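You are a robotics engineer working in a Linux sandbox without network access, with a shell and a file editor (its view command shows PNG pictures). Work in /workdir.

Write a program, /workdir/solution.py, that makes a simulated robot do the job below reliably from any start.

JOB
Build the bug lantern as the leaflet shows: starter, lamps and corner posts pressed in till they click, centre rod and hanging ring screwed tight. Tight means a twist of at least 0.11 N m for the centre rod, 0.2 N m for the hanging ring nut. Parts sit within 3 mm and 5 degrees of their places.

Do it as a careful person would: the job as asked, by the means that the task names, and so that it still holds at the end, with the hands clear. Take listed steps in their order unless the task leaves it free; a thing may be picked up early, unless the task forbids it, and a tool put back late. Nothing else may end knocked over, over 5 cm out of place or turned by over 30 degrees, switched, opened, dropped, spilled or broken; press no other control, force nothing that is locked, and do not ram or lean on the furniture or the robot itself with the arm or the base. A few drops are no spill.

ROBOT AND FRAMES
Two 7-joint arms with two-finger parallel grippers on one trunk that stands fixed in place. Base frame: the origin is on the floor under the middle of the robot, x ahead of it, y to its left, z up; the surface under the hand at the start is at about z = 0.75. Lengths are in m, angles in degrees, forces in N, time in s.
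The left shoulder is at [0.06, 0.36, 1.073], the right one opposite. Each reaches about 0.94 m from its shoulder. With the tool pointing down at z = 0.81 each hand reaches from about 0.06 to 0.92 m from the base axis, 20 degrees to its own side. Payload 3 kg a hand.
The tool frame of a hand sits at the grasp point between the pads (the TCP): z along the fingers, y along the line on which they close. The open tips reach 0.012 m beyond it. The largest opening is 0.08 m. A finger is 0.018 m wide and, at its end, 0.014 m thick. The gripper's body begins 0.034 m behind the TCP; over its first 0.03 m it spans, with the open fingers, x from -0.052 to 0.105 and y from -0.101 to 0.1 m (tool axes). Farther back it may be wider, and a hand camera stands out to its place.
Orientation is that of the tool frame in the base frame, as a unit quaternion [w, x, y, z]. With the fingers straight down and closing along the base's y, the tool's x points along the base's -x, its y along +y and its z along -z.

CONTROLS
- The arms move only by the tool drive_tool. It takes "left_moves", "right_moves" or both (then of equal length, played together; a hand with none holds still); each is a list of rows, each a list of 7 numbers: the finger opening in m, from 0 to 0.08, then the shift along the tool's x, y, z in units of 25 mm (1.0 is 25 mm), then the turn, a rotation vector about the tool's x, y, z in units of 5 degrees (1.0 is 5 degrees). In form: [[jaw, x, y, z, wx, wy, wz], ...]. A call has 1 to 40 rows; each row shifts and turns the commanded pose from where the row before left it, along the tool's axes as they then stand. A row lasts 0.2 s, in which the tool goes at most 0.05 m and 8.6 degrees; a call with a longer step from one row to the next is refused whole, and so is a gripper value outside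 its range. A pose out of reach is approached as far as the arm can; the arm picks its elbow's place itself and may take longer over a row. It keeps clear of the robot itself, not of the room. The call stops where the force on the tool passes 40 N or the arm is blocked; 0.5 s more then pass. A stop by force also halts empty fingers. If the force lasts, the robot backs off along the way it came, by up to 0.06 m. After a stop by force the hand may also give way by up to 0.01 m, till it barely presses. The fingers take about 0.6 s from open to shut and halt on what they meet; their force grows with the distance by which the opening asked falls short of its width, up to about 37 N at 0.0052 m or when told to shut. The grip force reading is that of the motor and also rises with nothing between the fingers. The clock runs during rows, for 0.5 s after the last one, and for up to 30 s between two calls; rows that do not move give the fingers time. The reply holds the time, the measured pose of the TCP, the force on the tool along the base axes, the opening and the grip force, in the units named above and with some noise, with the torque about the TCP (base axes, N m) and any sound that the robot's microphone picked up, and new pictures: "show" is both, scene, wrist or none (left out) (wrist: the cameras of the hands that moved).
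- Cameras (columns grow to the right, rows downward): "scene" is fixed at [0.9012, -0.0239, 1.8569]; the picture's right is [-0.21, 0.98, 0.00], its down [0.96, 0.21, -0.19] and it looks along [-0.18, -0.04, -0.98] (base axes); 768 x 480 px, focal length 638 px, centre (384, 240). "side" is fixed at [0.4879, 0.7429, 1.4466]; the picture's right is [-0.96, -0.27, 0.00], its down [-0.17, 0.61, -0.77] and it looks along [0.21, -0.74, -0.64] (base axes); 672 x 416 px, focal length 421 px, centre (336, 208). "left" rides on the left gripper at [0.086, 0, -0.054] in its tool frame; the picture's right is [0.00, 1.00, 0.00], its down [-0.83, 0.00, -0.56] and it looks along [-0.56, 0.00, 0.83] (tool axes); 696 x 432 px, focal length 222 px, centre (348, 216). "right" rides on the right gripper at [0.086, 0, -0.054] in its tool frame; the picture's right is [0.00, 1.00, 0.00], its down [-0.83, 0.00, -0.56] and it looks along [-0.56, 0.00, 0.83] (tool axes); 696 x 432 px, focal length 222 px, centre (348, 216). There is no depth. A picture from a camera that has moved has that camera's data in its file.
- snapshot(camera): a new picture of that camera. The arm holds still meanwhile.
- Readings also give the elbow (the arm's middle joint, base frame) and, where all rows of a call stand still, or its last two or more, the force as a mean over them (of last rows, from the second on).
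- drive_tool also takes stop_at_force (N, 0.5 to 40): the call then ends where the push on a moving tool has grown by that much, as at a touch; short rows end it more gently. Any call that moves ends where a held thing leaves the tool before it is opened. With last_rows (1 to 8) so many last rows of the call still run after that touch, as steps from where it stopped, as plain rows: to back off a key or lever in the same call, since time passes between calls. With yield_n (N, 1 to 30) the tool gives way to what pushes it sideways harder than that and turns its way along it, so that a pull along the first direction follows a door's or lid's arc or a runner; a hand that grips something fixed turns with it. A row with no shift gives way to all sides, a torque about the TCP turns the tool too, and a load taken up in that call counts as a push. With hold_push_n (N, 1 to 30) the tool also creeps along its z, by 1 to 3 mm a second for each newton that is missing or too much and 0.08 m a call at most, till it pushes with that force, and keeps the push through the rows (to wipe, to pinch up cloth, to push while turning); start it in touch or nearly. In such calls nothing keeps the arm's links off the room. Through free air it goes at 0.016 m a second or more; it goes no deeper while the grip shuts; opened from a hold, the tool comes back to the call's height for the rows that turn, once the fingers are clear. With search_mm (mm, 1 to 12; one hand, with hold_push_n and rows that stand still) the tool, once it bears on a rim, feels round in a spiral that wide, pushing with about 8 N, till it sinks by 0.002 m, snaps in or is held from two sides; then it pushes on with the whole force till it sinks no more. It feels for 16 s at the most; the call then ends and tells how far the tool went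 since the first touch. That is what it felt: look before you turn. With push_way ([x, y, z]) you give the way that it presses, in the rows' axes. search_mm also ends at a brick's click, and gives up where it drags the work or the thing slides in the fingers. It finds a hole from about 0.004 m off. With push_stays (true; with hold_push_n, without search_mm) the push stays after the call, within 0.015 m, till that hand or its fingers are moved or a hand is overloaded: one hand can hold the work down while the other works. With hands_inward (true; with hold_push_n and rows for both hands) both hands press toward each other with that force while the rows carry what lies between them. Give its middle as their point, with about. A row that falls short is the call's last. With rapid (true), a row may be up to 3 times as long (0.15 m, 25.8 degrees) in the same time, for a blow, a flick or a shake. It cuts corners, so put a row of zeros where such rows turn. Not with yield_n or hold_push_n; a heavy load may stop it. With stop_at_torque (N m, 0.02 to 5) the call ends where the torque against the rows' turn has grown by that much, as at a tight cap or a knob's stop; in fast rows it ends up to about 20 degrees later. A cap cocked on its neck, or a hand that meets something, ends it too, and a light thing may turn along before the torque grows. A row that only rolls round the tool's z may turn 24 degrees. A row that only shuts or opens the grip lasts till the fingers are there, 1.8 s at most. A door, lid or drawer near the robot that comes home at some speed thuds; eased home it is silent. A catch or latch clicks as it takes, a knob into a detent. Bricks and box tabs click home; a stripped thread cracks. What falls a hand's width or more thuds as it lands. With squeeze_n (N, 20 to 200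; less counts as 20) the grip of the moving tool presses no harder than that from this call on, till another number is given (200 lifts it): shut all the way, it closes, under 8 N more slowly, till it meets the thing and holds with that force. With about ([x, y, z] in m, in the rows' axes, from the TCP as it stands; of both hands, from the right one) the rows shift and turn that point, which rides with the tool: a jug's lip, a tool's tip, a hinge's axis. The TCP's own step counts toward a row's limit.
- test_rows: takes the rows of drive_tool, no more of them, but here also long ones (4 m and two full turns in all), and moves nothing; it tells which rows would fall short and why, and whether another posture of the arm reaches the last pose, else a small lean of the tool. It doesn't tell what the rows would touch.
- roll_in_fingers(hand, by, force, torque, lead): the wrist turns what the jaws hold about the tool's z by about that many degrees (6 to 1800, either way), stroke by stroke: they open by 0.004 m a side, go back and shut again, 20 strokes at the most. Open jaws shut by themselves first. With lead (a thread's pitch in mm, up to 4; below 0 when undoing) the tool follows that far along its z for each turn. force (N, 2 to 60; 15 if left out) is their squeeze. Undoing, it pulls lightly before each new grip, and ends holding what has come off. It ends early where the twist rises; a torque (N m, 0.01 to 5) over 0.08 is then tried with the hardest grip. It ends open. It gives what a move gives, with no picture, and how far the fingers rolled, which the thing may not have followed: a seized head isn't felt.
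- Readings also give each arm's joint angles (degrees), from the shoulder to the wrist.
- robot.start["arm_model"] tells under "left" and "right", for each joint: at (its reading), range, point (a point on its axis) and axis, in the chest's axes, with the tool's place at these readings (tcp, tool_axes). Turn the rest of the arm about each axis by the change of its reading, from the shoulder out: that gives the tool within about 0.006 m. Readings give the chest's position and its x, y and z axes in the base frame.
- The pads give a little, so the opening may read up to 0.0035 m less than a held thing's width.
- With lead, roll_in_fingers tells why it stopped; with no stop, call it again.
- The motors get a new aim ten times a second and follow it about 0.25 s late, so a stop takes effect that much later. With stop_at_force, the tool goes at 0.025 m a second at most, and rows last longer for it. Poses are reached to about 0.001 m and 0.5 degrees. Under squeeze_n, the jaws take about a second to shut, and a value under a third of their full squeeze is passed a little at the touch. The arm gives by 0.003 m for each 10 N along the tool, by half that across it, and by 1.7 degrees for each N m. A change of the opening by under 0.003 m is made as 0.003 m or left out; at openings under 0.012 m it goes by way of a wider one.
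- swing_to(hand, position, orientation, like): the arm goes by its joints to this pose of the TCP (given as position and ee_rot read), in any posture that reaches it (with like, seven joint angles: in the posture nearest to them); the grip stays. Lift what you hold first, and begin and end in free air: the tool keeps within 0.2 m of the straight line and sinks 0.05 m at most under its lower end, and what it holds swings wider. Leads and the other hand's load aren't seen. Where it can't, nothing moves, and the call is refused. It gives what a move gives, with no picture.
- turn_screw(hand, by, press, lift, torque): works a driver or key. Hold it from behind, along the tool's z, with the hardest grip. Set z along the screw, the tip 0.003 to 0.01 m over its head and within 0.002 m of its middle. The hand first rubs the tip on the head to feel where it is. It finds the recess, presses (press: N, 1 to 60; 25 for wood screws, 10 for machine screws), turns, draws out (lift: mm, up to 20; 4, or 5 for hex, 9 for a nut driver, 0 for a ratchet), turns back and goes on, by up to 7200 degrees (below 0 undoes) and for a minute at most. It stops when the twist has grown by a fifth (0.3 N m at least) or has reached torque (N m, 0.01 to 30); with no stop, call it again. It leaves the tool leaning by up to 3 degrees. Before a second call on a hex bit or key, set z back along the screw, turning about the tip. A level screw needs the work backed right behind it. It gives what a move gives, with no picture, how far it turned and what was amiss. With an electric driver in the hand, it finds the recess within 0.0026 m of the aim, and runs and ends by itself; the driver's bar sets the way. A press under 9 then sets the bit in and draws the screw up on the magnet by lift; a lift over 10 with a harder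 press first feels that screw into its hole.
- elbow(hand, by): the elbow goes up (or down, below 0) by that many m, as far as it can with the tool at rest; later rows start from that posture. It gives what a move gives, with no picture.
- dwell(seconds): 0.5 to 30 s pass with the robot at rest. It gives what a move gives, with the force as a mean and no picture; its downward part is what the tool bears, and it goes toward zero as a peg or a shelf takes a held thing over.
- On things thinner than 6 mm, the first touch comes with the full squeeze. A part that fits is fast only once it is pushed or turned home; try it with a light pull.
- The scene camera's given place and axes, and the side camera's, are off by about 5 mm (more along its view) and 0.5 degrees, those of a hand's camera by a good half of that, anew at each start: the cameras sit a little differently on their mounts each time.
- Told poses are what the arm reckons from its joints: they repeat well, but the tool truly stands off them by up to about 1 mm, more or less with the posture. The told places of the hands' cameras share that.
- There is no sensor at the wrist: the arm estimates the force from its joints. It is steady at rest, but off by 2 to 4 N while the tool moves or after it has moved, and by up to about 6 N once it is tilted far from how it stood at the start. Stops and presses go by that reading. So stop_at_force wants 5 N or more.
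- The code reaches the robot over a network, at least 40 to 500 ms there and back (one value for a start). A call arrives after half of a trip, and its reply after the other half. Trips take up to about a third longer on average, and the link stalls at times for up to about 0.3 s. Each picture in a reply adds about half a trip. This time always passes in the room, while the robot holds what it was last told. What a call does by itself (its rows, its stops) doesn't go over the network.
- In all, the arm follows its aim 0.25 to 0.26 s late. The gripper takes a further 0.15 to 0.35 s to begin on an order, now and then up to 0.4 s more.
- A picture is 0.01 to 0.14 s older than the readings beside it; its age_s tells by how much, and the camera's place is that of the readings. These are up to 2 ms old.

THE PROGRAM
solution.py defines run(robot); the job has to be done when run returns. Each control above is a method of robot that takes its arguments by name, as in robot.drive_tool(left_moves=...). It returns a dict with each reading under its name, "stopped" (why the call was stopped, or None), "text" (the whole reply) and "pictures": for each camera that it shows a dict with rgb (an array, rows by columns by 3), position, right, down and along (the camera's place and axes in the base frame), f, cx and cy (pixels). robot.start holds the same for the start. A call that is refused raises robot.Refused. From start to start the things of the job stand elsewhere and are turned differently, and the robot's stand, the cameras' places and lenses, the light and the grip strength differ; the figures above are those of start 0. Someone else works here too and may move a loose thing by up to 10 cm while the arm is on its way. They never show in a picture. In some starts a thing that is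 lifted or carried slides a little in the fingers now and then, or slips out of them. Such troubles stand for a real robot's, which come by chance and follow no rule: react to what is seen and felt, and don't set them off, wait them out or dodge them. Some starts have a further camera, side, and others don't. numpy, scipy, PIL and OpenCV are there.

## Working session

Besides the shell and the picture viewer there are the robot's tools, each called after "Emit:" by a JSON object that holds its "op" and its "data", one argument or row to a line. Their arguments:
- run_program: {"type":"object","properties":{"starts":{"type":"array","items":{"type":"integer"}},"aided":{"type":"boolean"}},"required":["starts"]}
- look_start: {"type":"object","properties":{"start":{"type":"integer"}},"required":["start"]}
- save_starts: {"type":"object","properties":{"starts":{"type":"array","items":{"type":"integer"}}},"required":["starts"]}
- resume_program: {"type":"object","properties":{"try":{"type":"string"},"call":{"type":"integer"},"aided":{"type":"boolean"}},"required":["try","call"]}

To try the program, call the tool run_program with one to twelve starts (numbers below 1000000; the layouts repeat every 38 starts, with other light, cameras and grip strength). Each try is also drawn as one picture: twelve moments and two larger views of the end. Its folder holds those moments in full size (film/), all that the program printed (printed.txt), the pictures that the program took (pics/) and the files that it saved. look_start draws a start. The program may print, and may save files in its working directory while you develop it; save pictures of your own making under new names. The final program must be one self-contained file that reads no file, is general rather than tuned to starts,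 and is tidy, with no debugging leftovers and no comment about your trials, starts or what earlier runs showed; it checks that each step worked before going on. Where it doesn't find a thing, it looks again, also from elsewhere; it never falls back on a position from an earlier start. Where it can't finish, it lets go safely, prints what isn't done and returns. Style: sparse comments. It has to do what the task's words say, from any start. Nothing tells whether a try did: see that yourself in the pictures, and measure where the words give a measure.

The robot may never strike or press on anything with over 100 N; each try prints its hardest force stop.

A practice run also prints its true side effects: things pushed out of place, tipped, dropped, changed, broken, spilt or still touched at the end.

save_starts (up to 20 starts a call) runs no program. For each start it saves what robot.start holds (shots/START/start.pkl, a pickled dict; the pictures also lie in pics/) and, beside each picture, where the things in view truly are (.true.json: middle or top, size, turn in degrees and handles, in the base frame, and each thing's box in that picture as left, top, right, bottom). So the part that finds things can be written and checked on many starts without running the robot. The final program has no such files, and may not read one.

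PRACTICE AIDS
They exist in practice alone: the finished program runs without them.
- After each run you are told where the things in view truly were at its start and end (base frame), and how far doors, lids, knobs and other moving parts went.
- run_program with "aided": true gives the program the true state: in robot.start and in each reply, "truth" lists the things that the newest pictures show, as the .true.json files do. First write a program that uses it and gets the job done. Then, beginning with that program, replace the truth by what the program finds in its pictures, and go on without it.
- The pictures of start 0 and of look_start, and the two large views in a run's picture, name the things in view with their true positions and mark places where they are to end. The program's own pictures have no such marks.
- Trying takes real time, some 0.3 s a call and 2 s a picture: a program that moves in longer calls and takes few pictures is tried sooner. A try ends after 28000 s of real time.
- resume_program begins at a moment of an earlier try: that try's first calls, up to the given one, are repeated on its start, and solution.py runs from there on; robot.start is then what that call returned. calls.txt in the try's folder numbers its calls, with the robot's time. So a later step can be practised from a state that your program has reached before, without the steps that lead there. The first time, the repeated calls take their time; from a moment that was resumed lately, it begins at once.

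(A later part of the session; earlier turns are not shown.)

```bash
cd /workdir; cat src/a_geom.py src/b_shapes.py
```

```text
"""Builds the bug lantern in the leaflet's order. Lengths are in mm, angles in degrees."""
import contextlib
import functools
import itertools
from dataclasses import dataclass, replace

import cv2
import numpy as np
from scipy.optimize import least_squares
from scipy.spatial import ConvexHull, cKDTree
from scipy.spatial.transform import Rotation

X, Y, Z = np.eye(3)
TABLE = 750.0
RNG = np.random.default_rng(1)


# ---------------------------------------------------------------- geometry

def unit(v):
    return v / (np.linalg.norm(v, axis=-1, keepdims=True) + 1e-12)


def shift(*p):
    T = np.eye(4)
    T[:3, 3] = np.hstack(p)
    return T


def turn(axis, angle=1.0):
    T = np.eye(4)
    T[:3, :3] = Rotation.from_rotvec(np.multiply(axis, angle), degrees=True).as_matrix()
    return T


def frame(p, x, y, z):
    T = shift(p)
    T[:3, :3] = np.column_stack([x, y, z])
    return T


def inv(T):
    return frame(-T[:3, :3].T @ T[:3, 3], *T[:3, :3])


def apply(T, points):
    return np.asarray(points, float) @ T[:3, :3].T + T[:3, 3]


def twist(d):
    return shift(d[:3]) @ turn(d[3:])


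def untwist(T):
    return np.r_[T[:3, 3], Rotation.from_matrix(T[:3, :3]).as_rotvec(degrees=True)]


def apart(A, B):
    d = untwist(inv(A) @ B)
    return np.linalg.norm(d[:3]), np.linalg.norm(d[3:])


def above(T, height):
    return shift(0, 0, height) @ T


def spun(T, point, axis, angle):
    return shift(point) @ turn(axis, angle) @ shift(-np.asarray(point)) @ T


def angle_between(a, b):
    return np.degrees(np.arccos(np.clip(np.sum(a * b, -1), -1, 1)))


def yaw_of(T):
    return np.degrees(np.arctan2(T[1, 0], T[0, 0]))


def wrap(angle, period=360):
    return (angle + period / 2) % period - period / 2


def box(x0, x1, y0, y1, z0, z1):
    return np.array(list(itertools.product((x0, x1), (y0, y1), (z0, z1))), float)


def disc(r, z, sides=16):
    a = np.arange(sides) * 2 * np.pi / sides
    r = r * 2 / (1 + np.cos(np.pi / sides))
    return np.column_stack([r * np.cos(a), r * np.sin(a), np.full(sides, float(z))])


def drum(r, z0, z1):
    return np.vstack([disc(r, z0), disc(r, z1)])


def rounded(w, d, r, z):
    a = np.radians([0, 30, 60, 90])
    arc = np.column_stack([w - r + r * np.cos(a), d - r + r * np.sin(a), np.full(4, float(z))])
    return np.vstack([arc, arc[::-1] * [-1, 1, 1], arc * [-1, -1, 1], arc[::-1] * [1, -1, 1]])


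def oblong(w, d, z):
    return np.array([[w, d, z], [-w, d, z], [-w, -d, z], [w, -d, z]], float)


def walls(*outlines):
    """The convex pieces of a closed wall whose cross-section runs through the given outlines."""
    rings = np.array(outlines)
    return [np.vstack([rings[:, i - 1], rings[:, i]]) for i in range(rings.shape[1])]


def chamfered(wall, z0, z1):
    return (0, z0), (0, z1), (0.25 * wall, z1), (wall, z1 - wall), (wall, z0)


def socket(w, d, wall, z0, z1):
    return walls(*[oblong(w - inset, d - inset, z) for inset, z in chamfered(wall, z0, z1)])


def sleeve(r, wall, z0, z1):
    return walls(*[disc(r - inset, z, 12) for inset, z in chamfered(wall, z0, z1)])


def paint(colour, solids, T=np.eye(4)):
    return [(apply(T, s), colour) for s in solids]


GREEN, CREAM, BLACK, GREY, WOOD, VIOLET, BRASS, STEEL, RED, WHITE, PAD = range(11)
COLOURS = np.array([(40, 68, 40), (195, 175, 145), (32, 30, 30), (155, 140, 122), (160, 112, 68), (120, 88, 145),
                    (185, 125, 35), (135, 122, 105), (160, 35, 30), (175, 165, 150), (55, 48, 48)], float)


class Shape:
    """A union of coloured convex solids, with points sampled along its edges and over its skin."""

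    def __init__(self, solids, pitch=2.0):
        self.solids, self.pitch = solids, pitch
        planes, edges, skin = [], [], []
        for points, _ in solids:
            hull = ConvexHull(points)
            faces = np.unique(np.round(hull.equations, 3) + 0.0, axis=0)
            planes.append(faces)
            for i, corners in enumerate(hull.simplices):
                for k, j in enumerate(hull.neighbors[i]):
                    n1, n2 = hull.equations[i, :3], hull.equations[j, :3]
                    if j > i and n1 @ n2 < 0.995:
                        a, b = points[np.delete(corners, k)]
                        n = max(1, round(np.linalg.norm(b - a) / pitch))
                        along = a + np.outer((np.arange(n) + 0.5) / n, b - a)
                        edges.append(np.hstack([along, np.tile(np.r_[unit(b - a), n1, n2], (n, 1))]))
            low, high = points.min(0), points.max(0)
            lattice = np.stack(np.meshgrid(*[np.linspace(a, b, int((b - a) / 7) + 2) for a, b in zip(low, high)]), -1)
            lattice = lattice.reshape(-1, 3)
            height = lattice @ faces[:, :3].T + faces[:, 3]
            lattice -= height.max(1, keepdims=True) * faces[height.argmax(1), :3]
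            on = (abs(height.max(1)) < 4) & ((lattice @ faces[:, :3].T + faces[:, 3]).max(1) < 0.2)
            skin += [points, lattice[on]]
        most = max(map(len, planes))
        self.planes = np.array([np.resize(p, (most, 4)) for p in planes], np.float32)
        self.colours = np.array([c for _, c in solids])
        self.low = np.array([p.min(0) for p, _ in solids], np.float32)
        self.high = np.array([p.max(0) for p, _ in solids], np.float32)
        edges = np.vstack(edges)
        self.edges = edges[RNG.permutation(len(edges))].reshape(-1, 4, 3)
        skin = np.vstack(skin + [edges[:, :3]])
        self.skin = skin[np.unique(np.round(skin / 4), axis=0, return_index=True)[1]]
        self.middle = (self.low.min(0) + self.high.max(0)).astype(float) / 2
        self.radius = np.linalg.norm(self.skin - self.middle, axis=1).max()

    def holds(self, points, depth):
        """How many of the points lie so deep inside."""
        near = points[np.linalg.norm(points - self.middle, axis=1) < self.radius]
        return sum(((near @ p[:, :3].T + p[:, 3]).max(1) < -depth).sum() for p in self.planes)

    def cast(self, origin, rays):
        """For the rays that hit: their indices, distances, colours and the normals there."""
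        origin, rays = origin.astype(np.float32), rays.astype(np.float32)
        slope = 1 / (rays + 1e-9)
        enter, leave = np.zeros((1, 1), np.float32), np.full((1, 1), 1e5, np.float32)
        for k in range(3):
            a, b = (np.outer(slope[:, k], bound[:, k] - origin[k]) for bound in (self.low, self.high))
            enter, leave = np.maximum(enter, np.minimum(a, b)), np.minimum(leave, np.maximum(a, b))
        r, s = np.nonzero(enter <= leave)
        rate = np.einsum('nkj,nj->nk', self.planes[s, :, :3], rays[r]) + 1e-9
        t = -(self.planes[:, :, :3] @ origin + self.planes[:, :, 3])[s] / rate
        face = np.where(rate < 0, t, -1e9).argmax(1)
        enter = t[np.arange(len(r)), face]
        hit = np.flatnonzero((enter < np.where(rate > 0, t, 1e9).min(1)) & (enter > 0))
        hit = hit[np.argsort(enter[hit])]
        hit = hit[np.unique(r[hit], return_index=True)[1]]
        return r[hit], enter[hit], self.colours[s[hit]], self.planes[s[hit], face[hit], :3]


def joined(bodies):
    return Shape([(apply(T, s), c) for shape, T in bodies for s, c in shape.solids], bodies[0][0].pitch)


def skin_of(bodies):
    return np.vstack([apply(T, shape.skin) for shape, T in bodies] or [np.zeros(3)]).astype(np.float32)


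def cast(origin, rays, bodies):
    """Distance, colour, normal and body index of what each ray meets first; bodies are (shape, pose) pairs."""
    depth = np.where(rays[:, 2] < -0.05, (TABLE - 0.5 - origin[2]) / np.minimum(rays[:, 2], -0.05), 1e4)
    colour, normal, owner = np.full(len(rays), WOOD), np.tile(Z, (len(rays), 1)), np.full(len(rays), -1)
    for k, (shape, T) in enumerate(bodies):
        to = apply(T, shape.middle) - origin
        near = np.flatnonzero((rays @ to) ** 2 > to @ to - shape.radius ** 2 - 1)
        if not len(near):
            continue
        i, t, c, n = shape.cast((origin - T[:3, 3]) @ T[:3, :3], rays[near] @ T[:3, :3])
        first = (t < depth[near[i]]) | (owner[near[i]] < 0)
        i = near[i[first]]
        depth[i], colour[i], normal[i], owner[i] = t[first], c[first], n[first] @ T[:3, :3].T, k
    return depth, colour, normal, owner


# ---------------------------------------------------------------- the hand and the kit

def finger_shape():
    def slab(x, *section):
        return np.array([(s * x, y, z) for y, z in section for s in (-1, 1)])

    body = [slab(8.75, (9.55, 10), (14.5, 10), (14.6, -5.5), (9.55, -5.5)),
            slab(9.4, (8.1, -5.5), (15.3, -5.5), (26.2, -21.8), (17.1, -21.8)),
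            slab(9.4, (12.5, -24), (26.2, -21.8), (26.2, -34), (11, -34))]
    return paint(PAD, [slab(8.75, (0, 10), (9.55, 10), (9.55, -5.2), (0, -5.2))]) + paint(WHITE, body)


def finger_pair(gap):
    """Both fingers, with only those edges that stand out clearly in the hand's own camera."""
    shape = Shape([((s + [0, gap / 2, 0]) * [1, side, 1], c) for s, c in finger_shape() for side in (1, -1)], 1.0)
    y, z, lengthwise = abs(shape.edges[:, 0, 1]) - gap / 2, shape.edges[:, 0, 2], abs(shape.edges[:, 1, 1]) < 0.9
    shape.edges = shape.edges[(y > 2.5) & ((z > -19) | ((y > 20) & (z > -30) & lengthwise))]
    return shape


FINGERS = [Shape([(s * [1, side, 1], c) for s, c in finger_shape()], 3.0) for side in (1, -1)]
HAND_BOXES = [(-20, 20, -103, 103, -48, -34), (-26, 26, -104, 104, -104, -48), (-53, -26, -17, 17, -82, -44),
              (74, 114, -15, 15, -84, -46), (26, 56, -8, 8, -100, -76), (56, 80, -8, 8, -90, -66),
              (-45, 45, -45, 45, -260, -94), (-75, -20, -80, -20, -150, -104)]
FINGER_BOXES = [(-9, 9, 0, 14.6, -5.5, 11), (-9.5, 9.5, 8, 20.5, -14, -5.5), (-9.5, 9.5, 11, 26.2, -34, -14)]
LINK = 62.0
PALM = Shape(paint(WHITE, [box(-15, 15, -100, 100, -60, -34)]), 20.0)
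BODY = Shape(paint(WHITE, [box(*b) for b in HAND_BOXES]), 6.0)


def finger_bodies(tool, gap):
    return [(FINGERS[0], tool @ shift(0, gap / 2, 0)), (FINGERS[1], tool @ shift(0, -gap / 2, 0))]


FLOOR = 30.0
QUARTERS = [turn(Z, a) for a in (0, 90, 180, 270)]
HALVES = QUARTERS[::2]
ROUND = [turn(Z, a) for a in range(0, 360, 30)]


def base_solids():
    slab = [rounded(78.5, 78.5, 1, 0), rounded(81.5, 81.5, 4, 3), rounded(81.5, 81.5, 4, 28.5),
            rounded(80, 80, 2.5, FLOOR)]
    solids = paint(GREEN, [np.vstack(slab)])
    for T in QUARTERS:
        solids += paint(GREEN, socket(13.3, 13.3, 3, FLOOR, 44), T @ shift(66, 66, 0))
        solids += paint(GREEN, [box(62.2, 70, -52.7, 52.7, FLOOR, 43.7)], T)
    for T in HALVES:
        solids += paint(BLACK, socket(48.5, 5, 3, FLOOR, 42), T @ shift(0, 28.5, 0))
        solids += paint(CREAM, socket(12.5, 19.5, 3.1, FLOOR, 43), T @ shift(34, 0, 0))
    return solids + paint(CREAM, sleeve(13.4, 2.8, FLOOR, 41), shift(0, -48, 0)) + paint(STEEL, [drum(3.1, FLOOR, 41)])


def tray_solids():
    rim = walls(rounded(125.5, 165.5, 13, 0), rounded(125.5, 165.5, 13, 11.5), rounded(123.5, 163.5, 11, 11.5),
                rounded(123.5, 163.5, 11, 0))
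    return paint(GREY, [np.vstack([rounded(123.5, 163.5, 11, 0), rounded(123.5, 163.5, 11, 4)])] + rim)


def plate_solids(colour, w, h, bars, bar):
    rails = [box(-w, w, -1.5, 1.5, 0, 13.5), box(-w, w, -1.5, 1.5, h - 13.5, h)]
    rails += [box(x, x + 8, -1.5, 1.5, 13.5, h - 13.5) for x in (-w, w - 8)]
    places = np.linspace(8 - w, w - 8, bars + 2)[1:-1]
    return paint(colour, rails + [box(x - bar, x + bar, -1.2, 1.2, 13.5, h - 13.5) for x in places])


def lamp_solids():
    tube = np.vstack([disc(6.25, 24, 12), disc(6.25, 99, 12), disc(4.7, 103, 12), disc(2, 105, 12)])
    return paint(CREAM, [box(-8.8, 8.8, -16, 16, 0, 24)]) + paint(VIOLET, [tube + [0, 7.2, 0], tube - [0, 7.2, 0]])


def ring_solids():
    hoop = walls(*[disc(13.6 + 2.2 * np.cos(a), 2.2 * np.sin(a), 14) for a in np.arange(10) * np.pi / 5])
    return paint(BRASS, [drum(12, 0, 16.5)]) + paint(BRASS, hoop, shift(0, 0, 31) @ turn(Y, 90))


def roof_solids():
    boss = walls(disc(13.8, 17), disc(13.8, 36), disc(3.6, 36), disc(3.6, 17))
    return paint(GREEN, [np.vstack([oblong(84, 84, 0), oblong(84, 84, 8.3), oblong(12, 12, 22)])] + boss)


ROD_SLOT = shift(95, -45, 4)
SLOTS = {('rack', 'wire grid'): [shift(-42, y, 4) for y in (-126, -76)],
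         ('rack', 'corner post'): [shift(85, y, 4) for y in (-120, -40, 40, 120)],
         ('rack', 'guard panel'): [shift(-42, y, 4) for y in (-22, 28, 78, 128)],
         ('tray', 'centre rod'): [ROD_SLOT]}


def rack_solids():
    sizes = {'wire grid': (48, 4.6), 'corner post': (13.2, 13.2), 'guard panel': (63, 4.6)}
    return tray_solids() + [s for name, size in sizes.items() for T in SLOTS['rack', name]
                            for s in paint(GREY, socket(*size, 2.6, 0, 16), T)]


def holder_solids():
    lamps = [s for x in (30, 90) for s in paint(GREY, socket(12, 19.5, 3, 4, 12), shift(x, -110, 0))]
    return tray_solids() + lamps + paint(GREY, sleeve(11, 3, 0, 21), ROD_SLOT)


BASE = Shape(base_solids())
RACK = Shape(rack_solids(), 4.0)
TRAY = Shape(holder_solids(), 3.0)
LEAFLET = Shape(paint(CREAM, [box(0, 2, -210, 210, 0, 297)], turn(Y, 29)), 4.0)
ROD = Shape(paint(STEEL, [drum(7, 0, 89), drum(9.2, 89, 114.5), drum(2.5, 114.5, 160)]))
STARTER = Shape(paint(CREAM, [drum(10.4, 0, 20.3), drum(10.4, 27.3, 34)]) + paint(RED, [drum(10.4, 20.3, 27.3)]), 1.0)
LAMP = Shape(lamp_solids(), 1.5)
GRID = Shape(plate_solids(STEEL, 45, 100, 0, 0), 1.5)
POST = Shape(paint(BLACK, [box(-5.1, 5.1, -5.1, 5.1, 0, 120)] + [apply(T, box(2.6, 10, 2.6, 10, 0, 120)) for T in QUARTERS]))
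PANEL = Shape(plate_solids(GREEN, 60, 104, 8, 1.5))
ROOF = Shape(roof_solids())
RING = Shape(ring_solids(), 1.0)


def resting(shape, *turns):
    """The poses in which the shape rests on the origin after each of these turns."""
    poses = [T @ shift(-shape.middle) for T in turns]
    return [shift(0, 0, -apply(T, shape.skin)[:, 2].min()) @ T for T in poses]


def perches(shape, lying, dips):
    """Poses in which a shape that lies like this may be propped on other things."""
    return [above(T, height) for dip, T in zip(dips, resting(shape, *[turn(Y, dip) @ lying for dip in dips]))
            for height in (0, 16)[:1 + (abs(dip) < 15)]]


def either_end_up(turns, height):
    return turns + [T @ shift(0, 0, height) @ turn(X, 180) for T in turns]


@dataclass(eq=False)
class Spot:
    """A place to grip a part: its x and z, the width there and the ways the jaws may lie round the part's axis.
    It is amid if the part runs on evenly to both sides."""
    x: float
    z: float
    width: float
    spins: list
    cost: float = 0.0
    amid: bool = False


@dataclass(eq=False)
class Kind:
    """turns leave it looking the same; seats are in the base's frame; depth is how far it goes in and lean how far
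    the hand may lean while fitting it; from a tilt of `rights` it drops back on its foot; tight is in N m; lying, it
    may be tilted by `rocks` from its rests; quality is the share of its edges that a clear picture shows; swivel is
    how far it may be turned on the table."""
    name: str
    shape: Shape
    turns: list
    rests: list
    spots: list = ()
    seats: list = ()
    depth: float = 0.0
    fastening: str = 'loose'
    lean: float = 40.0
    rights: float = 0.0
    tight: float = 0.0
    rocks: float = 0.1
    quality: float = 0.6
    swivel: float = 180.0
    perches: list = ()
    more_spots: list = ()
    propped: bool = False

    @property
    def plate(self):
        return self.shape in (GRID, PANEL)

    @property
    def long(self):
        """Whether there is room for both hands on it."""
        return self.plate or self.shape in (ROD, POST)

    def fallen(self):
        return replace(self, rests=[*self.rests, *self.perches], spots=[*self.spots, *self.more_spots], rocks=4, propped=True)


UP, FLAT, ON_EDGE = np.eye(4), turn(Y, 90), turn(X, 90)
CROSSWISE, LENGTHWISE = QUARTERS[1::2], [turn(X, 90), turn(X, -90)]
RING_RESTS = (0, 0), (0, 14), (20, 9), (-20, 9), (38, 0), (-38, 0), (90, -5)
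KINDS = {k.name: k for k in [
    Kind('base', BASE, [UP], [UP], [Spot(x, 46.5, 67, HALVES) for x in (28, -28)]),
    Kind('rack', RACK, [UP], [UP], swivel=30),
    Kind('tray', TRAY, [UP], [UP], swivel=30),
    Kind('leaflet', LEAFLET, [UP], [UP], swivel=30),
    Kind('centre rod', ROD, ROUND, resting(ROD, UP, turn(Y, 88.6)),
         [Spot(0, 134, 5, ROUND), Spot(0, 102, 18.4, ROUND, 2), Spot(0, 70, 14, ROUND, 1, True)],
         [shift(0, 0, 36)], 5, 'screw', 64, tight=0.11, perches=perches(ROD, FLAT, (0, -8, 8, -18, 18, -30, -45, -62)),
         more_spots=[Spot(0, z, 14, ROUND, 1, z > 10) for z in (8, 23, 38, 54)] + [Spot(0, 150, 5, ROUND, 1)]),
    Kind('starter', STARTER, ROUND, resting(STARTER, UP, FLAT),
         [Spot(0, 27, 20.8, ROUND), Spot(0, 31, 20.8, ROUND, 0.7), Spot(0, 17, 34, LENGTHWISE, 4)],
         [shift(0, -48, FLOOR)], 11, 'press', 40, 16, perches=perches(STARTER, FLAT, (0, -25, 25))),
    Kind('lamp', LAMP, HALVES, resting(LAMP, UP, turn(Y, 92), turn(X, 91.6)),
         [Spot(0, 12, 32, HALVES), Spot(0, 12, 17.6, CROSSWISE, 0.3)]
         + [Spot(0, z, 27, HALVES, 0, 50 < z < 80) for z in (42, 61, 76, 91)]
         + [Spot(0, z, 12.5, CROSSWISE, 0.3, z == 61) for z in (61, 88)],
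         [T @ shift(34, 0, FLOOR) for T in HALVES], 13, 'press',
         perches=[T for lying in (FLAT, FLAT @ turn(Z, 90)) for T in perches(LAMP, lying, (0, -10, 10, -25, 25))]),
    Kind('wire grid', GRID, either_end_up(HALVES, 100), resting(GRID, UP, ON_EDGE),
         [Spot(x, z, 3, HALVES, abs(x) / 40 + (z - 96) / 6)
          for x in (0, 8, -8, 16, -16, 24, -24, 34, -34, 42, -42) for z in (96, 101)],
         [T @ shift(0, 29, FLOOR) for T in HALVES], 12, lean=55),
    Kind('corner post', POST, either_end_up(QUARTERS, 120), resting(POST, UP, FLAT),
         [Spot(0, z, 20, QUARTERS) for z in (104, 16)] + [Spot(0, 60, 20, QUARTERS, 1, True)],
         [T @ shift(66, 66, FLOOR) for T in QUARTERS], 15, 'press', perches=perches(POST, FLAT, (0, 7, 17, 30, 48, 68)),
         more_spots=[Spot(0, z, 20, QUARTERS, 1, 10 < z < 110) for z in (6, 24, 36, 48, 72, 84, 96, 114)]),
    Kind('guard panel', PANEL, either_end_up(HALVES, 104), resting(PANEL, UP, ON_EDGE),
         [Spot(x, 100, 3, HALVES, abs(x) / 40) for x in (0, 18, -18, 28, -28, 37, -37)] + [Spot(0, 110, 3, HALVES, 30)],
         [T @ shift(0, 66, 44) for T in QUARTERS], 106, lean=55),
    Kind('roof', ROOF, QUARTERS, [UP], [Spot(0, 36, 27.6, ROUND)], [shift(0, 0, 144)], 46, quality=0.75,
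         perches=perches(ROOF, UP, (3, 8, 18))),
    Kind('hanging ring', RING, HALVES, resting(RING, UP, *[turn(Y, 90 + dip) @ turn(Z, roll) for roll, dip in RING_RESTS]),
         [Spot(0, 45, 4.4, CROSSWISE), Spot(0, 11, 24, ROUND), Spot(0, 23.4, 46.8, LENGTHWISE, 4)],
         [shift(0, 0, 186) @ T for T in ROUND[:6]], 4, 'screw', 25, 23, tight=0.2, rocks=4),
]}
```

```bash
cd /workdir; cat src/c_vision.py
```

```text
# ---------------------------------------------------------------- vision

MOUNT = frame([86.3, 0, -54.1], Y, unit(np.array([-0.8267, 0, -0.5627])), unit(np.array([-0.5627, 0, 0.8267])))
CREDIT, GOOD, SURE = 0.55, 0.78, 0.95

# Brightness, redness and blueness of each material against the table's wood (logarithms), with their spreads.
TINTS = {GREEN: (-0.6, -0.62, 0.12, 0.4, 0.12, 0.17), BLACK: (-1.2, -0.22, 0.33, 0.3, 0.1, 0.15),
         GREY: (0.1, -0.19, 0.29, 0.33, 0.06, 0.1), WOOD: (0.0, -0.01, 0.03, 0.35, 0.06, 0.11),
         VIOLET: (0.0, -0.08, 0.82, 0.35, 0.09, 0.17), BRASS: (-0.1, 0.0, -0.6, 0.45, 0.12, 0.24),
         RED: (-0.6, 0.5, 0.22, 0.4, 0.2, 0.18)}
TINT_OF = np.array([list(TINTS).index({CREAM: GREY, STEEL: GREY, WHITE: GREY, PAD: BLACK}.get(c, c)) for c in range(11)])
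GLINT = len(TINTS)


class Camera:
    def __init__(self):
        self.mount, self.wood = MOUNT, None


class View:
    """One picture. For a hand's camera it also knows the tool's pose and how far the fingers stood apart."""

    def __init__(self, picture, source, gap=None):
        self.source, self.gap, self.f = source, gap, picture['f']
        self.centre = np.array([picture['cx'], picture['cy']]) - 0.5
        self.image = cv2.GaussianBlur(picture['rgb'].astype(np.float32), (0, 0), 0.6)
        self.size = np.array(self.image.shape[1::-1])
        axes = Rotation.from_matrix(np.column_stack([picture[k] for k in ('right', 'down', 'along')])).as_matrix()
        self.tool = frame(1000 * np.array(picture['position']), *axes.T) @ inv(MOUNT)
        self.blockers = [] if gap is None else [(PALM, self.tool)] + finger_bodies(self.tool, gap)
        if source.wood is None:
            pixels = self.project(np.column_stack([RNG.uniform([600, -500], [900, 500], (4000, 2)), np.full(4000, TABLE)]))
            colours = np.log(sample(self.image, pixels[self.shows(pixels)][None])[0] + 8)
            order = np.argsort(colours[:, 2] - colours[:, 0])
            source.wood = np.median(colours[order[:len(order) // 3]], axis=0)

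    @property
    def camera(self):
        return self.tool @ self.source.mount

    def tints(self):
        """For each pixel, how likely it shows each material, in per cent."""
        r, g, b = np.moveaxis(np.log(self.image + 8) - self.source.wood, 2, 0).astype(np.float32)
        traits = (r + g + b) / 3, r - g, b - g
        odds = np.array([(1 + sum(((traits[k] - t[k]) / t[k + 3]) ** 2 for k in range(3)) / 6) ** -4.5 for t in TINTS.values()])
        return (100 * odds / (odds.sum(0) + 1e-3)).astype(np.uint8)

    def relief(self, bodies):
        """For each pixel, how high above the table it meets the hands or these bodies."""
        pixels = np.stack(np.meshgrid(*[np.arange(1.5, n, 4) for n in self.size]), -1)
        rays = self.rays(pixels.reshape(-1, 2))
        depth, _, _, owner = cast(self.camera[:3, 3], rays, self.blockers + bodies)
        height = (self.camera[2, 3] + depth * rays[:, 2] - TABLE) * (owner >= 0)
        return cv2.resize(cv2.dilate(height.reshape(pixels.shape[:2]), np.ones((2, 2))), tuple(self.size))

    def fresh(self, bodies, width):
        """1 for the pixels that are clear of these bodies' edges, else 0."""
        pixels = self.project(np.vstack([apply(T, shape.edges[:, 0]) for shape, T in bodies] or [np.zeros((1, 3))]))
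        known = np.zeros(self.image.shape[:2], np.uint8)
        known[tuple(np.rint(pixels[self.shows(pixels)]).astype(int).T[::-1])] = 1
        return 1 - cv2.dilate(known, np.ones((width, width))).astype(np.float32)

    def glints(self, bodies):
        """For each pixel, in per cent, how much it looks like steel: grey, with edges that are not these bodies'."""
        edges = np.minimum(1, np.hypot(*np.gradient(np.log(self.image.mean(2) + 20))) / 0.06) ** 2
        grey, fresh = self.tints[TINT_OF[[GREY, BLACK]]].sum(0, dtype=np.float32), self.fresh(bodies, 7)
        return cv2.GaussianBlur(edges * grey * fresh, (0, 0), 2) / (cv2.GaussianBlur(fresh, (0, 0), 2) + 0.3)

    def grain(self, bodies):
        """For each pixel, the way that the edges round it run, as a vector at twice their normal's angle."""
        down, right = np.gradient(np.log(self.image + 20), axis=(0, 1))
        field = ((right + 1j * down) ** 2).mean(2)
        field *= (0.6 + 0.4 * self.fresh(bodies, 5)) / (abs(field) + 0.025 ** 2)
        return cv2.GaussianBlur(np.float32(np.dstack([field.real, field.imag])), (0, 0), 1.8)

    def project(self, points):
        p = apply(inv(self.camera), points)
        return self.centre + self.f * p[..., :2] / np.maximum(p[..., 2:], 1.0)

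    def rays(self, pixels):
        return unit(np.insert((pixels - self.centre) / self.f, 2, 1.0, axis=-1)) @ self.camera[:3, :3].T

    def shows(self, pixels, margin=2):
        return ((pixels > margin) & (pixels < self.size - 1 - margin)).all(-1)


def sample(image, pixels, mode=cv2.INTER_LINEAR):
    p = pixels.astype(np.float32)
    return cv2.remap(image, p[..., 0], p[..., 1], mode, borderMode=cv2.BORDER_REPLICATE)


def across(view, points, tangents):
    pixels = view.project(points)
    step = view.project(points + 0.5 * tangents) - pixels
    return pixels, unit(step)[:, ::-1] * [1, -1], 2 * np.linalg.norm(step, axis=1)


def outline(view, shape, T, others, most=450):
    """The shape's edge points that should show in the view, with the colour step across each and a weight."""
    origin = view.camera[:3, 3]
    edges = shape.edges
    sight = edges[:, 0] - apply(inv(T), origin)
    front = np.einsum('nkj,nj->nk', edges[:, 2:], sight) < 0
    sharp = np.einsum('nj,nj->n', edges[:, 2], edges[:, 3]) < 0.75
    edges = edges[(front[:, 0] != front[:, 1]) | (sharp & front[:, 0])]
    points = apply(T, edges[:, 0])
    pixels, normals, scale = across(view, points, edges[:, 1] @ T[:3, :3].T)
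    keep = np.flatnonzero(view.shows(pixels) & (RNG.random(len(edges)) < 1.2 * scale))[:4 * most]
    edges, points, pixels, normals = edges[keep], points[keep], pixels[keep], normals[keep]
    probes = np.vstack([pixels, pixels - 0.9 * normals, pixels + 0.9 * normals])
    found = cast(origin, view.rays(probes), [(shape, T)] + others)
    depth, colour, normal, owner = (a.reshape(3, len(edges), *a.shape[1:]) for a in found)
    distance = np.linalg.norm(points - origin, axis=1)
    seen = (depth[0] > distance - 1.2) & ((owner[1] == 0) | (owner[2] == 0))
    seen &= ~((owner[1:] != 0) & (depth[1:] < distance - 4)).any(0)
    step, mean = COLOURS[colour[2]] - COLOURS[colour[1]], COLOURS[colour[2]] + COLOURS[colour[1]]
    level = np.linalg.norm(mean, axis=1, keepdims=True)
    brighter = (step * mean).sum(1, keepdims=True) / level ** 2
    by_hue = (abs(brighter) < 0.25) | ((colour[1:] == GREEN).any(0) & (colour[1:] == GREY).any(0))[:, None]
    step = step - by_hue * brighter * mean
    vague = (colour[1:] == STEEL).any(0) | ((colour[1:] == WHITE).any(0) & (abs(brighter[:, 0]) < 0.25))
    signed = (np.linalg.norm(step, axis=1) > 0.06 * level[:, 0]) & ~vague
    step = unit(step) * np.where(by_hue, 1.8, 1.0) * signed[:, None]
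    crease = (normal[1] * normal[2]).sum(1) < 0.8
    weight = np.where(signed, 1.0, np.where(colour[1] != colour[2], 0.7, 0.3 * crease)) * seen
    keep = np.flatnonzero(weight)[:most]
    return edges[keep, :2], step[keep], weight[keep]


def peaks(view, pixels, normals, steps, reach):
    """Offsets and strengths of the clearest edges on a line across each pixel."""
    offsets = np.arange(-2 * reach - 3, 2 * reach + 4) / 2
    profile = sample(view.image, pixels[:, None] + offsets[:, None] * normals[:, None], cv2.INTER_CUBIC)
    change = profile[:, 2:] - profile[:, :-2]
    signed = np.einsum('nmc,nc->nm', change, steps)
    slope = np.where(steps.any(1)[:, None], signed, np.linalg.norm(change, axis=2))
    a, b, c = slope[:, :-2], slope[:, 1:-1], slope[:, 2:]
    top = (b > a) & (b >= c) & (b > 0)
    place = offsets[2:-2] + top * 0.25 * (a - c) / np.minimum(a - 2 * b + c, -1e-6)
    relative = top * b / (np.linalg.norm(profile[:, 2:-2], axis=2) + 30)
    strength = relative ** 2 / (relative ** 2 + 0.035 ** 2)
    strength *= (0.55 + 0.45 * relative / (relative.max(1, keepdims=True) + 1e-6))
    best = np.argsort(-strength, axis=1)[:, :2 + reach // 2]
    return np.take_along_axis(place, best, 1), np.take_along_axis(strength, best, 1)


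def nearest(moves, places, strengths, blur):
    error = places - moves[..., None]
    match = strengths * np.exp(-0.5 * (error / blur) ** 2)
    k = match.argmax(-1)[..., None]
    return np.take_along_axis(error, k, -1)[..., 0], np.take_along_axis(match, k, -1)[..., 0]


def fit(shape, T, views, others, sigma, about=None, blocked=True):
    """Moves the shape onto the edges in the views. sigma says how far off it may be along and round the axes
    of the frame `about`. Returns the pose, the share of its edges that were found and the information matrix."""
    about = T @ shift(shape.middle) if about is None else about
    sigma = np.asarray(sigma, float)
    start, d, quality, information = inv(about) @ T, np.zeros(6), 0.0, np.zeros((6, 6))
    lines = None
    for stage in range(3):
        F = about @ twist(d * sigma)
        T = F @ start
        if stage < 2:
            lines = [(v, *outline(v, shape, T, others + (v.blockers if blocked else []), 600 // (len(views) + 1)))
                     for v in views]
            lines = [line for line in lines if len(line[1]) > 5]
        if not lines:
            return T, 0.0, information
        rows = []
        for view, edges, steps, weight in lines:
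            points = apply(T, edges[:, 0])
            pixels, normals, _ = across(view, points, edges[:, 1] @ T[:3, :3].T)
            moved = [points + 0.1 * a for a in about[:3, :3].T]
            moved += [points + np.radians(0.1) * np.cross(a, points - F[:3, 3]) for a in about[:3, :3].T]
            rows.append((view, pixels, normals, steps, 10 * ((view.project(np.array(moved)) - pixels) * normals).sum(2).T))
        raw = np.vstack([r[4] for r in rows])
        J, weight = raw * sigma, np.concatenate([line[3] for line in lines])
        spread = np.percentile(np.linalg.norm(J, axis=1), 85)
        reach = int(np.clip(2.5 * spread, 3, 24)) if stage == 0 else 3
        places, strengths = (np.vstack(a) for a in zip(*[peaks(*r[:4], reach) for r in rows]))
        weight = weight / weight.sum()
        tries, blurs = np.zeros((1, 6)), [1.2, 0.9, 0.7, 0.7, 0.7]
        if stage == 0:
            blur = np.clip(spread / 4, 1.0, 2.5)
            grid = np.arange(-reach, reach + 0.1, 0.5)
            table = nearest(np.tile(grid[:, None], len(J)), places, strengths, blur)[1]
            tries = RNG.normal(size=(2500, 6)) * RNG.uniform(0.4, 1.3, (2500, 1)) * (sigma > 0)
            cells = np.clip(np.rint(2 * (tries @ J.T + reach)), 0, len(grid) - 1).astype(int)
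            score = table[cells, np.arange(len(J))] @ weight - 0.004 * (tries ** 2).sum(1)
            tries = np.vstack([np.zeros(6), tries[np.argsort(-score)[:15]]])
            blurs = np.geomspace(blur, 0.8, 7)
        for blur in blurs:
            error, match = nearest(tries @ J.T, places, strengths, blur)
            w = 250 * match * weight
            H = np.einsum('kn,ni,nj->kij', w, J, J, optimize=True) + np.eye(6)
            tries = tries + np.linalg.solve(H, ((w * error) @ J - tries - d)[..., None])[..., 0]
        match = nearest(tries @ J.T, places, strengths, 0.8)[1]
        k = np.argmax(match @ weight - 0.004 * ((tries + d) ** 2).sum(1))
        d, quality = d + tries[k], match[k] @ weight
        information = raw.T @ (raw * (250 * match[k] * weight)[:, None])
    return about @ twist(d * sigma) @ start, quality, information


def colour_match(shape, T, views, others):
    """How well the pictures' colours agree with the shape where it should show."""
    points = apply(T, shape.skin[RNG.integers(len(shape.skin), size=300)] * 0.9 + 0.1 * shape.middle)
    tints, odds = [], []
    for view in views:
        pixels = view.project(points)
        pixels = pixels[view.shows(pixels)]
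        _, colour, _, owner = cast(view.camera[:3, 3], view.rays(pixels), [(shape, T)] + others + view.blockers)
        column, row = np.rint(pixels[owner == 0]).astype(int).T
        tints += list(TINT_OF[colour[owner == 0]])
        odds += list(view.tints[TINT_OF[colour[owner == 0]], row, column] / 100)
    tints, odds = np.array(tints), np.array(odds)
    return np.average(odds, weights=np.bincount(tints)[tints] ** -0.5) if len(odds) > 15 else 0.0


def contrast(shape, A, B, views, others):
    """From -1 to 1: how much better the colours suit pose A than pose B, where the two would differ."""
    points, gains = np.vstack([apply(T, shape.skin[::2] * 0.96 + 0.04 * shape.middle) for T in (A, B)]), [np.zeros(20)]
    for view in views:
        pixels = view.project(points)
        pixels = pixels[view.shows(pixels)]
        a, b = (TINT_OF[cast(view.camera[:3, 3], view.rays(pixels), [(shape, T)] + others + view.blockers)[1]] for T in (A, B))
        column, row = np.rint(pixels).astype(int).T
        gains.append((view.tints[a, row, column] / 100 - view.tints[b, row, column] / 100)[a != b])
    return np.concatenate(gains).mean()


def marks(shape, T):
    """Points in the shape with their tints, and points round it, as rows of x, y, z, tint and weight."""
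    low, high = apply(T, shape.skin).min(0), apply(T, shape.skin).max(0)
    aims = apply(T, shape.skin[RNG.integers(len(shape.skin), size=900)] * 0.93 + 0.07 * shape.middle)
    eye = (low + high) / 2 + [-170, 0, 300]
    rays = unit(aims - eye)
    depth, colour, _, owner = cast(eye, rays, [(shape, T)])
    points, tints = (eye + rays * depth[:, None])[owner == 0], np.where(colour == STEEL, GLINT, TINT_OF[colour])[owner == 0]
    share = np.bincount(tints)[tints] ** -0.8 * np.where(tints == TINT_OF[GREY], 0.25, 1)
    pick = RNG.choice(len(points), 48, p=share / share.sum())
    rows = np.column_stack([points[pick, :2], 5 * np.rint(points[pick, 2] / 5), tints[pick], np.full(48, 1 / 48)])
    flat = apply(T, shape.skin)[:, :2]
    rim = cv2.convexHull(flat.astype(np.float32))[:, 0].astype(float)
    rim = np.vstack([rim, rim[:1]])
    length = np.r_[0, np.cumsum(np.linalg.norm(np.diff(rim, axis=0), axis=1))]
    rim = np.column_stack([np.interp(np.linspace(0, length[-1], 24, endpoint=False), length, c) for c in rim.T])
    rim += 9 * unit(np.roll(rim, -1, 0) - np.roll(rim, 1, 0))[:, ::-1] * [1, -1]
    main = np.bincount(tints[pick]).argmax()
    return np.vstack([rows, np.column_stack([rim, np.full((24, 3), [10, main, -0.9 / 24])])])


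def seeds(kind, views, region, others):
    """The poses on the table within the region (x0, x1, y0, y1) whose colours suit the kind best."""
    cell, pad = 2.5, int(kind.shape.radius / 2.5) + 8
    xs, ys = (np.arange(a - pad * cell, b + pad * cell, cell) for a, b in (region[:2], region[2:]))
    size = len(xs) - 2 * pad, len(ys) - 2 * pad
    marked = [marks(kind.shape, rest) for rest in kind.rests]
    wanted, reliefs = np.unique(np.vstack(marked)[:, 2:4], axis=0), [view.relief(others) for view in views]
    layers = [[*view.tints, view.glints(others) if GLINT in wanted[:, 1] else None] for view in views]
    charts, found = {}, []
    for z in np.unique(wanted[:, 0]):
        tints = wanted[wanted[:, 0] == z, 1].astype(int)
        level, odds, weight = np.stack(np.broadcast_arrays(xs[:, None], ys, TABLE + 2 + z), -1), 0.02, 0.15
        for view, relief, layer in zip(views, reliefs, layers):
            pixels = view.project(level)
            seen = view.shows(pixels) * (sample(relief, pixels) < 12 + 0.6 * z)
            odds, weight = odds + seen / 100 * [sample(layer[tint], pixels) for tint in tints], weight + seen
        charts.update({(z, tint): cv2.GaussianBlur(np.float32(chart / weight), (0, 0), 0.8) for tint, chart in zip(tints, odds)})
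    for rest, rows in zip(kind.rests, marked):
        for yaw in np.arange(-kind.swivel, kind.swivel, 90 / int(kind.shape.radius / 10 + 3)):
            score = np.zeros(size, np.float32)
            cells = np.rint(apply(turn(Z, yaw), rows[:, :3])[:, :2] / cell).astype(int) + pad
            for (i, j), (_, _, z, tint, share) in zip(cells, rows):
                score += share * charts[z, tint][i:i + size[0], j:j + size[1]]
            tops = np.argwhere(score == cv2.dilate(score, np.ones((9, 9))))
            tops = tops[np.argsort(-score[tuple(tops.T)])[:4]]
            found += [(score[i, j], shift(xs[i + pad], ys[j + pad], TABLE + 2) @ turn(Z, yaw) @ rest) for i, j in tops]
    found.sort(key=lambda f: -f[0])
    return [T for score, T in found if score > 0.5 * found[0][0]]


def plate_seeds(kind, views, region, others):
    """The poses of a fallen plate, resting on whatever is there, whose rim and bars suit the pictures best."""
    (w, _, h), steps = kind.shape.high.max(0) - kind.shape.middle, np.linspace(-0.85, 0.85, 5)
    lines = np.array([row for side in (1, -1) for t in steps for row in ((w * side, 0, h * t, *Z), (w * t, 0, h * side, *X))]
                     + [((w - 13) * t, 0, (h - 20) * u, *Z) for t in np.linspace(-1, 1, 4) for u in (-1, 0, 1)])
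    rails = np.array([p for side in (1, -1) for t in steps for p in (((w - 4) * side, 0, 0.7 * h * t), (w * t, 0, (h - 7) * side))])
    face = np.array(list(itertools.product(np.linspace(-w, w, 7), [0], np.linspace(-h, h, 9))))
    solid, ground = skin_of(others), np.full((400, 400), TABLE, np.float32)
    np.maximum.at(ground, tuple(np.clip(np.rint(solid[:, 1::-1] / 4 + [200, 0]), 0, 399).astype(int).T), np.minimum(solid[:, 2], TABLE + 45))
    tint, n = TINT_OF[kind.shape.colours[0]], len(lines)
    charts = [np.float32(np.dstack([view.grain(others), view.relief(others), view.tints[tint] / 100])) for view in views]

    def placed(guesses):
        R = Rotation.from_euler('ZXY', guesses[:, 2:], degrees=True).as_matrix()
        p = face @ R.transpose(0, 2, 1)
        heights = sample(ground, (p[..., :2] + guesses[:, None, :2]) / 4 + [0, 200], cv2.INTER_NEAREST) - p[..., 2]
        return np.c_[guesses[:, :2], heights.max(1) + 1.5], R

    def score(guesses):
        middles, R = placed(guesses)
        points, ways = np.vstack([lines[:, :3], rails]) @ R.transpose(0, 2, 1) + middles[:, None], lines[:, 3:] @ R.transpose(0, 2, 1)
        total, count = 0, points.shape[1]
        for view, chart in zip(views, charts):
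            pixels = view.project(points)
            normals = (view.project(points[:, :n] + ways) - pixels[:, :n]) @ [1j, -1]
            found = sample(chart, pixels)
            grain = found[:, :n, :2] @ [1, 1j]
            along = (grain * (normals.conj() / abs(normals)) ** 2).real
            merit = np.hstack([np.minimum(1, 3 * along * abs(along) / (abs(grain) + 1e-3)), found[:, n:, 3] - 0.8])
            facing = np.minimum(1, 3 * abs((unit(middles - view.camera[:3, 3]) * R[..., 1]).sum(1)))
            weight = view.shows(pixels) * (found[..., 2] < points[..., 2] - TABLE + 8) * facing[:, None]
            total, count = total + (merit * weight).sum(1), count + weight.sum(1)
        return total / count

    pool = []
    for _ in range(min(24, int(np.ptp(region[:2]) * np.ptp(region[2:]) / 9000))):
        guesses = RNG.uniform([region[0], region[2], -180, 0, 0], [region[1], region[3], 180, 100, 0], (8000, 5))
        guesses[:, 4] = RNG.choice([0, 0, 90], 8000) + RNG.normal(size=8000) * guesses[:, 3] / 4
        guesses = guesses[np.argsort(-score(guesses))[:50]]
        for spread in np.geomspace(9, 2, 7):
            tries = guesses[:, None] + spread * RNG.normal(size=(50, 24, 5)) * np.linspace(0, 1, 24)[:, None] ** 0.7
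            scores = score(tries.reshape(-1, 5)).reshape(50, 24)
            guesses = tries[np.arange(50), scores.argmax(1)]
        pool += zip(scores.max(1), *placed(guesses))
    return [frame(middle, *R.T) @ shift(-kind.shape.middle) for _, middle, R in sorted(pool, key=lambda p: -p[0])]


def alike(kind, A, B, distance, angle):
    if np.linalg.norm(apply(A, kind.shape.middle) - apply(B, kind.shape.middle)) > distance:
        return False
    return max(np.trace((A @ S)[:3, :3].T @ B[:3, :3]) for S in kind.turns) > 1 + 2 * np.cos(np.radians(angle))


def clearest(views, kind, T, others, count=3):
    """The views that show most of the thing. Seen edge-on, a fallen plate would pass for any line."""
    shape = kind.shape
    points = apply(T, shape.skin[RNG.integers(len(shape.skin), size=60)] * 0.9 + 0.1 * shape.middle)

    def facing(view):
        return abs(unit(points.mean(0) - view.camera[:3, 3]) @ T[:3, 1])

    def merit(view):
        pixels = view.project(points)
        depth, _, _, owner = cast(view.camera[:3, 3], view.rays(pixels), [(shape, T)] + others + view.blockers)
        return ((owner == 0) * view.shows(pixels) / depth).sum()

    if kind.plate and kind.propped:
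        views = [view for k, view in enumerate(sorted(views, key=facing, reverse=True)) if k < 2 or facing(view) > 0.3]
    return views if len(views) <= count else sorted(views, key=merit)[-count:]


def settle(kind, T, views, others, side, height=0.3, tilt=0.1):
    """Fits a resting thing that may be so far off sideways, in height and in tilt. Returns its pose and credit."""
    shape = kind.shape
    about, views = shift(apply(T, shape.middle)), clearest(views, kind, T, others)
    T, quality, _ = fit(shape, T, views, others, [side, side, height, tilt, tilt, 60 * side / shape.radius], about)
    return T, quality / kind.quality * min(1.0, 0.25 + colour_match(shape, T, views, others))


def track(kind, T, views, others, sides=(1.5, 4, 9)):
    """Fits a resting thing near its pose, casting wider until it shows clearly."""
    best, tilt = (T, 0.0), kind.rocks if T[2, 2] < 0.999 else 0.1
    for side in sides:
        found = settle(kind, T, views, others, side, 0.3 + tilt * kind.shape.radius / 200, tilt)
        if side > 2:
            found = settle(kind, found[0], views, others, 1.2, 0.3, tilt / 2)
        best = found if found[1] > best[1] + 0.04 else best
        if best[1] > SURE:
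            break
    return best


def oddness(kind, T, solid):
    """How much speaks against a pose: sinking into the table or other things, or a steep plate that nothing props up."""
    shape, local = kind.shape, apply(inv(T), solid)
    lowest = apply(T, shape.skin)[:, 2].min()
    sunk = max(0, TABLE - 3 - lowest) / 20 * kind.propped
    if not kind.plate:
        return sunk + shape.holds(local, 2.5) / 60
    local, half = local - shape.middle, shape.high.max(0) - shape.middle
    over = (abs(local - 8 * np.sign(T[2, 1]) * Y) < half - [6, -4, 18]).all(1)
    props = (abs(local) < half + 4).all(1) & (solid[:, 2] > lowest + 13)
    return sunk + over.sum() / 60 + 0.25 * (abs(T[2, 1]) < 0.85 and not props.any())


def search(kind, views, region, others, taken=(), hints=()):
    """The likeliest pose of a thing of this kind in the region, away from the poses already taken."""
    shape, solid, tried, best = kind.shape, skin_of(others), [], (None, 0.0)
    spacing = 8 + np.ptp(shape.skin[:, :2], axis=0).min() / 2
    sigmas = [(3 + shape.radius / 35, 1.5, 60 / shape.radius), (1.8, 1, 60 / shape.radius)]

    def better(T):
        for sigma in [(5, 6, 6), (3, 3, 3), (1.5, 1.5, 1.5)] if kind.propped else sigmas:
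            T, credit = settle(kind, T, views, others, *sigma)
        if kind.propped and credit > best[1]:
            credit = 0.6 * credit + 0.4 * min(settle(kind, T, [view], others, 0.5)[1] for view in clearest(views, kind, T, others))
        credit *= 1 - min(0.5, oddness(kind, T, solid))
        return (T, credit) if credit > best[1] and not any(alike(kind, T, S, spacing, 180) for S in taken) else best

    for T in [*hints, *(plate_seeds if kind.plate else seeds)(kind, views, region, others)]:
        nearby = [S for S in tried if alike(kind, T, S, shape.radius, 180)]
        if (len(nearby) > 5 + 10 * kind.propped or any(alike(kind, T, S, spacing, 180) for S in taken)
                or any(alike(kind, T, S, 8 + shape.radius / 20, 20 - 10 * kind.propped) for S in nearby)):
            continue
        tried.append(T)
        best = better(T)
        if len(tried) - len(hints) >= (4 if best[1] > SURE + 0.15 else 8 if best[1] > GOOD + 0.15 * kind.propped else 20 + 10 * kind.propped):
            break
    for k in range(12 * kind.propped):
        if best[0] is not None and (k < 3 or best[1] < SURE + 0.1):
            jolt = twist(RNG.normal(size=6) * [4, 4, 6, 7, 7, 7]) @ turn(Y if kind.plate else Z, k % 2 * (90 if kind.plate else RNG.uniform(0, 180)))
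            best = better(best[0] @ shift(shape.middle) @ jolt @ shift(-shape.middle))
    return best


def calibrate(views, base=None):
    """Finds how a hand's camera sits on its mount, from the fingers and, if it is known, the base in its pictures."""
    source, terms = views[0].source, []

    def term(view, T, information, about, doubt):
        spread = np.linalg.inv(information + 1e-3 * np.eye(6)) + np.diag(np.square(doubt))
        return view.tool, inv(view.camera) @ about, inv(T) @ about, np.linalg.cholesky(np.linalg.inv(spread)).T

    def misses(d):
        mount, moved = MOUNT @ twist(d[:6]), twist(np.r_[d[6:9], 0, 0, d[9]])
        rows = [W @ untwist(inv(tool @ mount @ seen) @ (base @ moved if on_base else tool) @ local)
                for on_base, (tool, seen, local, W) in terms]
        return np.concatenate(rows + [d[:6] / [3, 3, 3, 0.3, 0.3, 0.3], d[6:] / [9, 9, 0.7, 9]])

    for view in views:
        pair, T = finger_pair(view.gap), view.tool
        for sigma in ([3, 3, 3, 0.1, 0.1, 0.1], [1, 1, 1, 0.2, 0.2, 0.2]):
            T, quality, information = fit(pair, T, [view], [], sigma, view.tool, blocked=False)
        if quality > 0.6:
            terms.append((False, term(view, T, information, T, [0.9, 0.3, 1.0, 0.08, 0.5, 0.08])))
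        if base is not None:
            about = base @ shift(0, 0, 35)
            T, quality, information = fit(BASE, base, [view], [], [2, 2, 1, 0.25, 0.25, 0.7], about)
            if quality > 0.35:
                terms.append((True, term(view, T, information, T @ shift(0, 0, 35), [0.5, 0.5, 0.5, 0.1, 0.1, 0.1])))
    source.mount = MOUNT @ twist(least_squares(misses, np.zeros(10), loss='soft_l1').x[:6])
```

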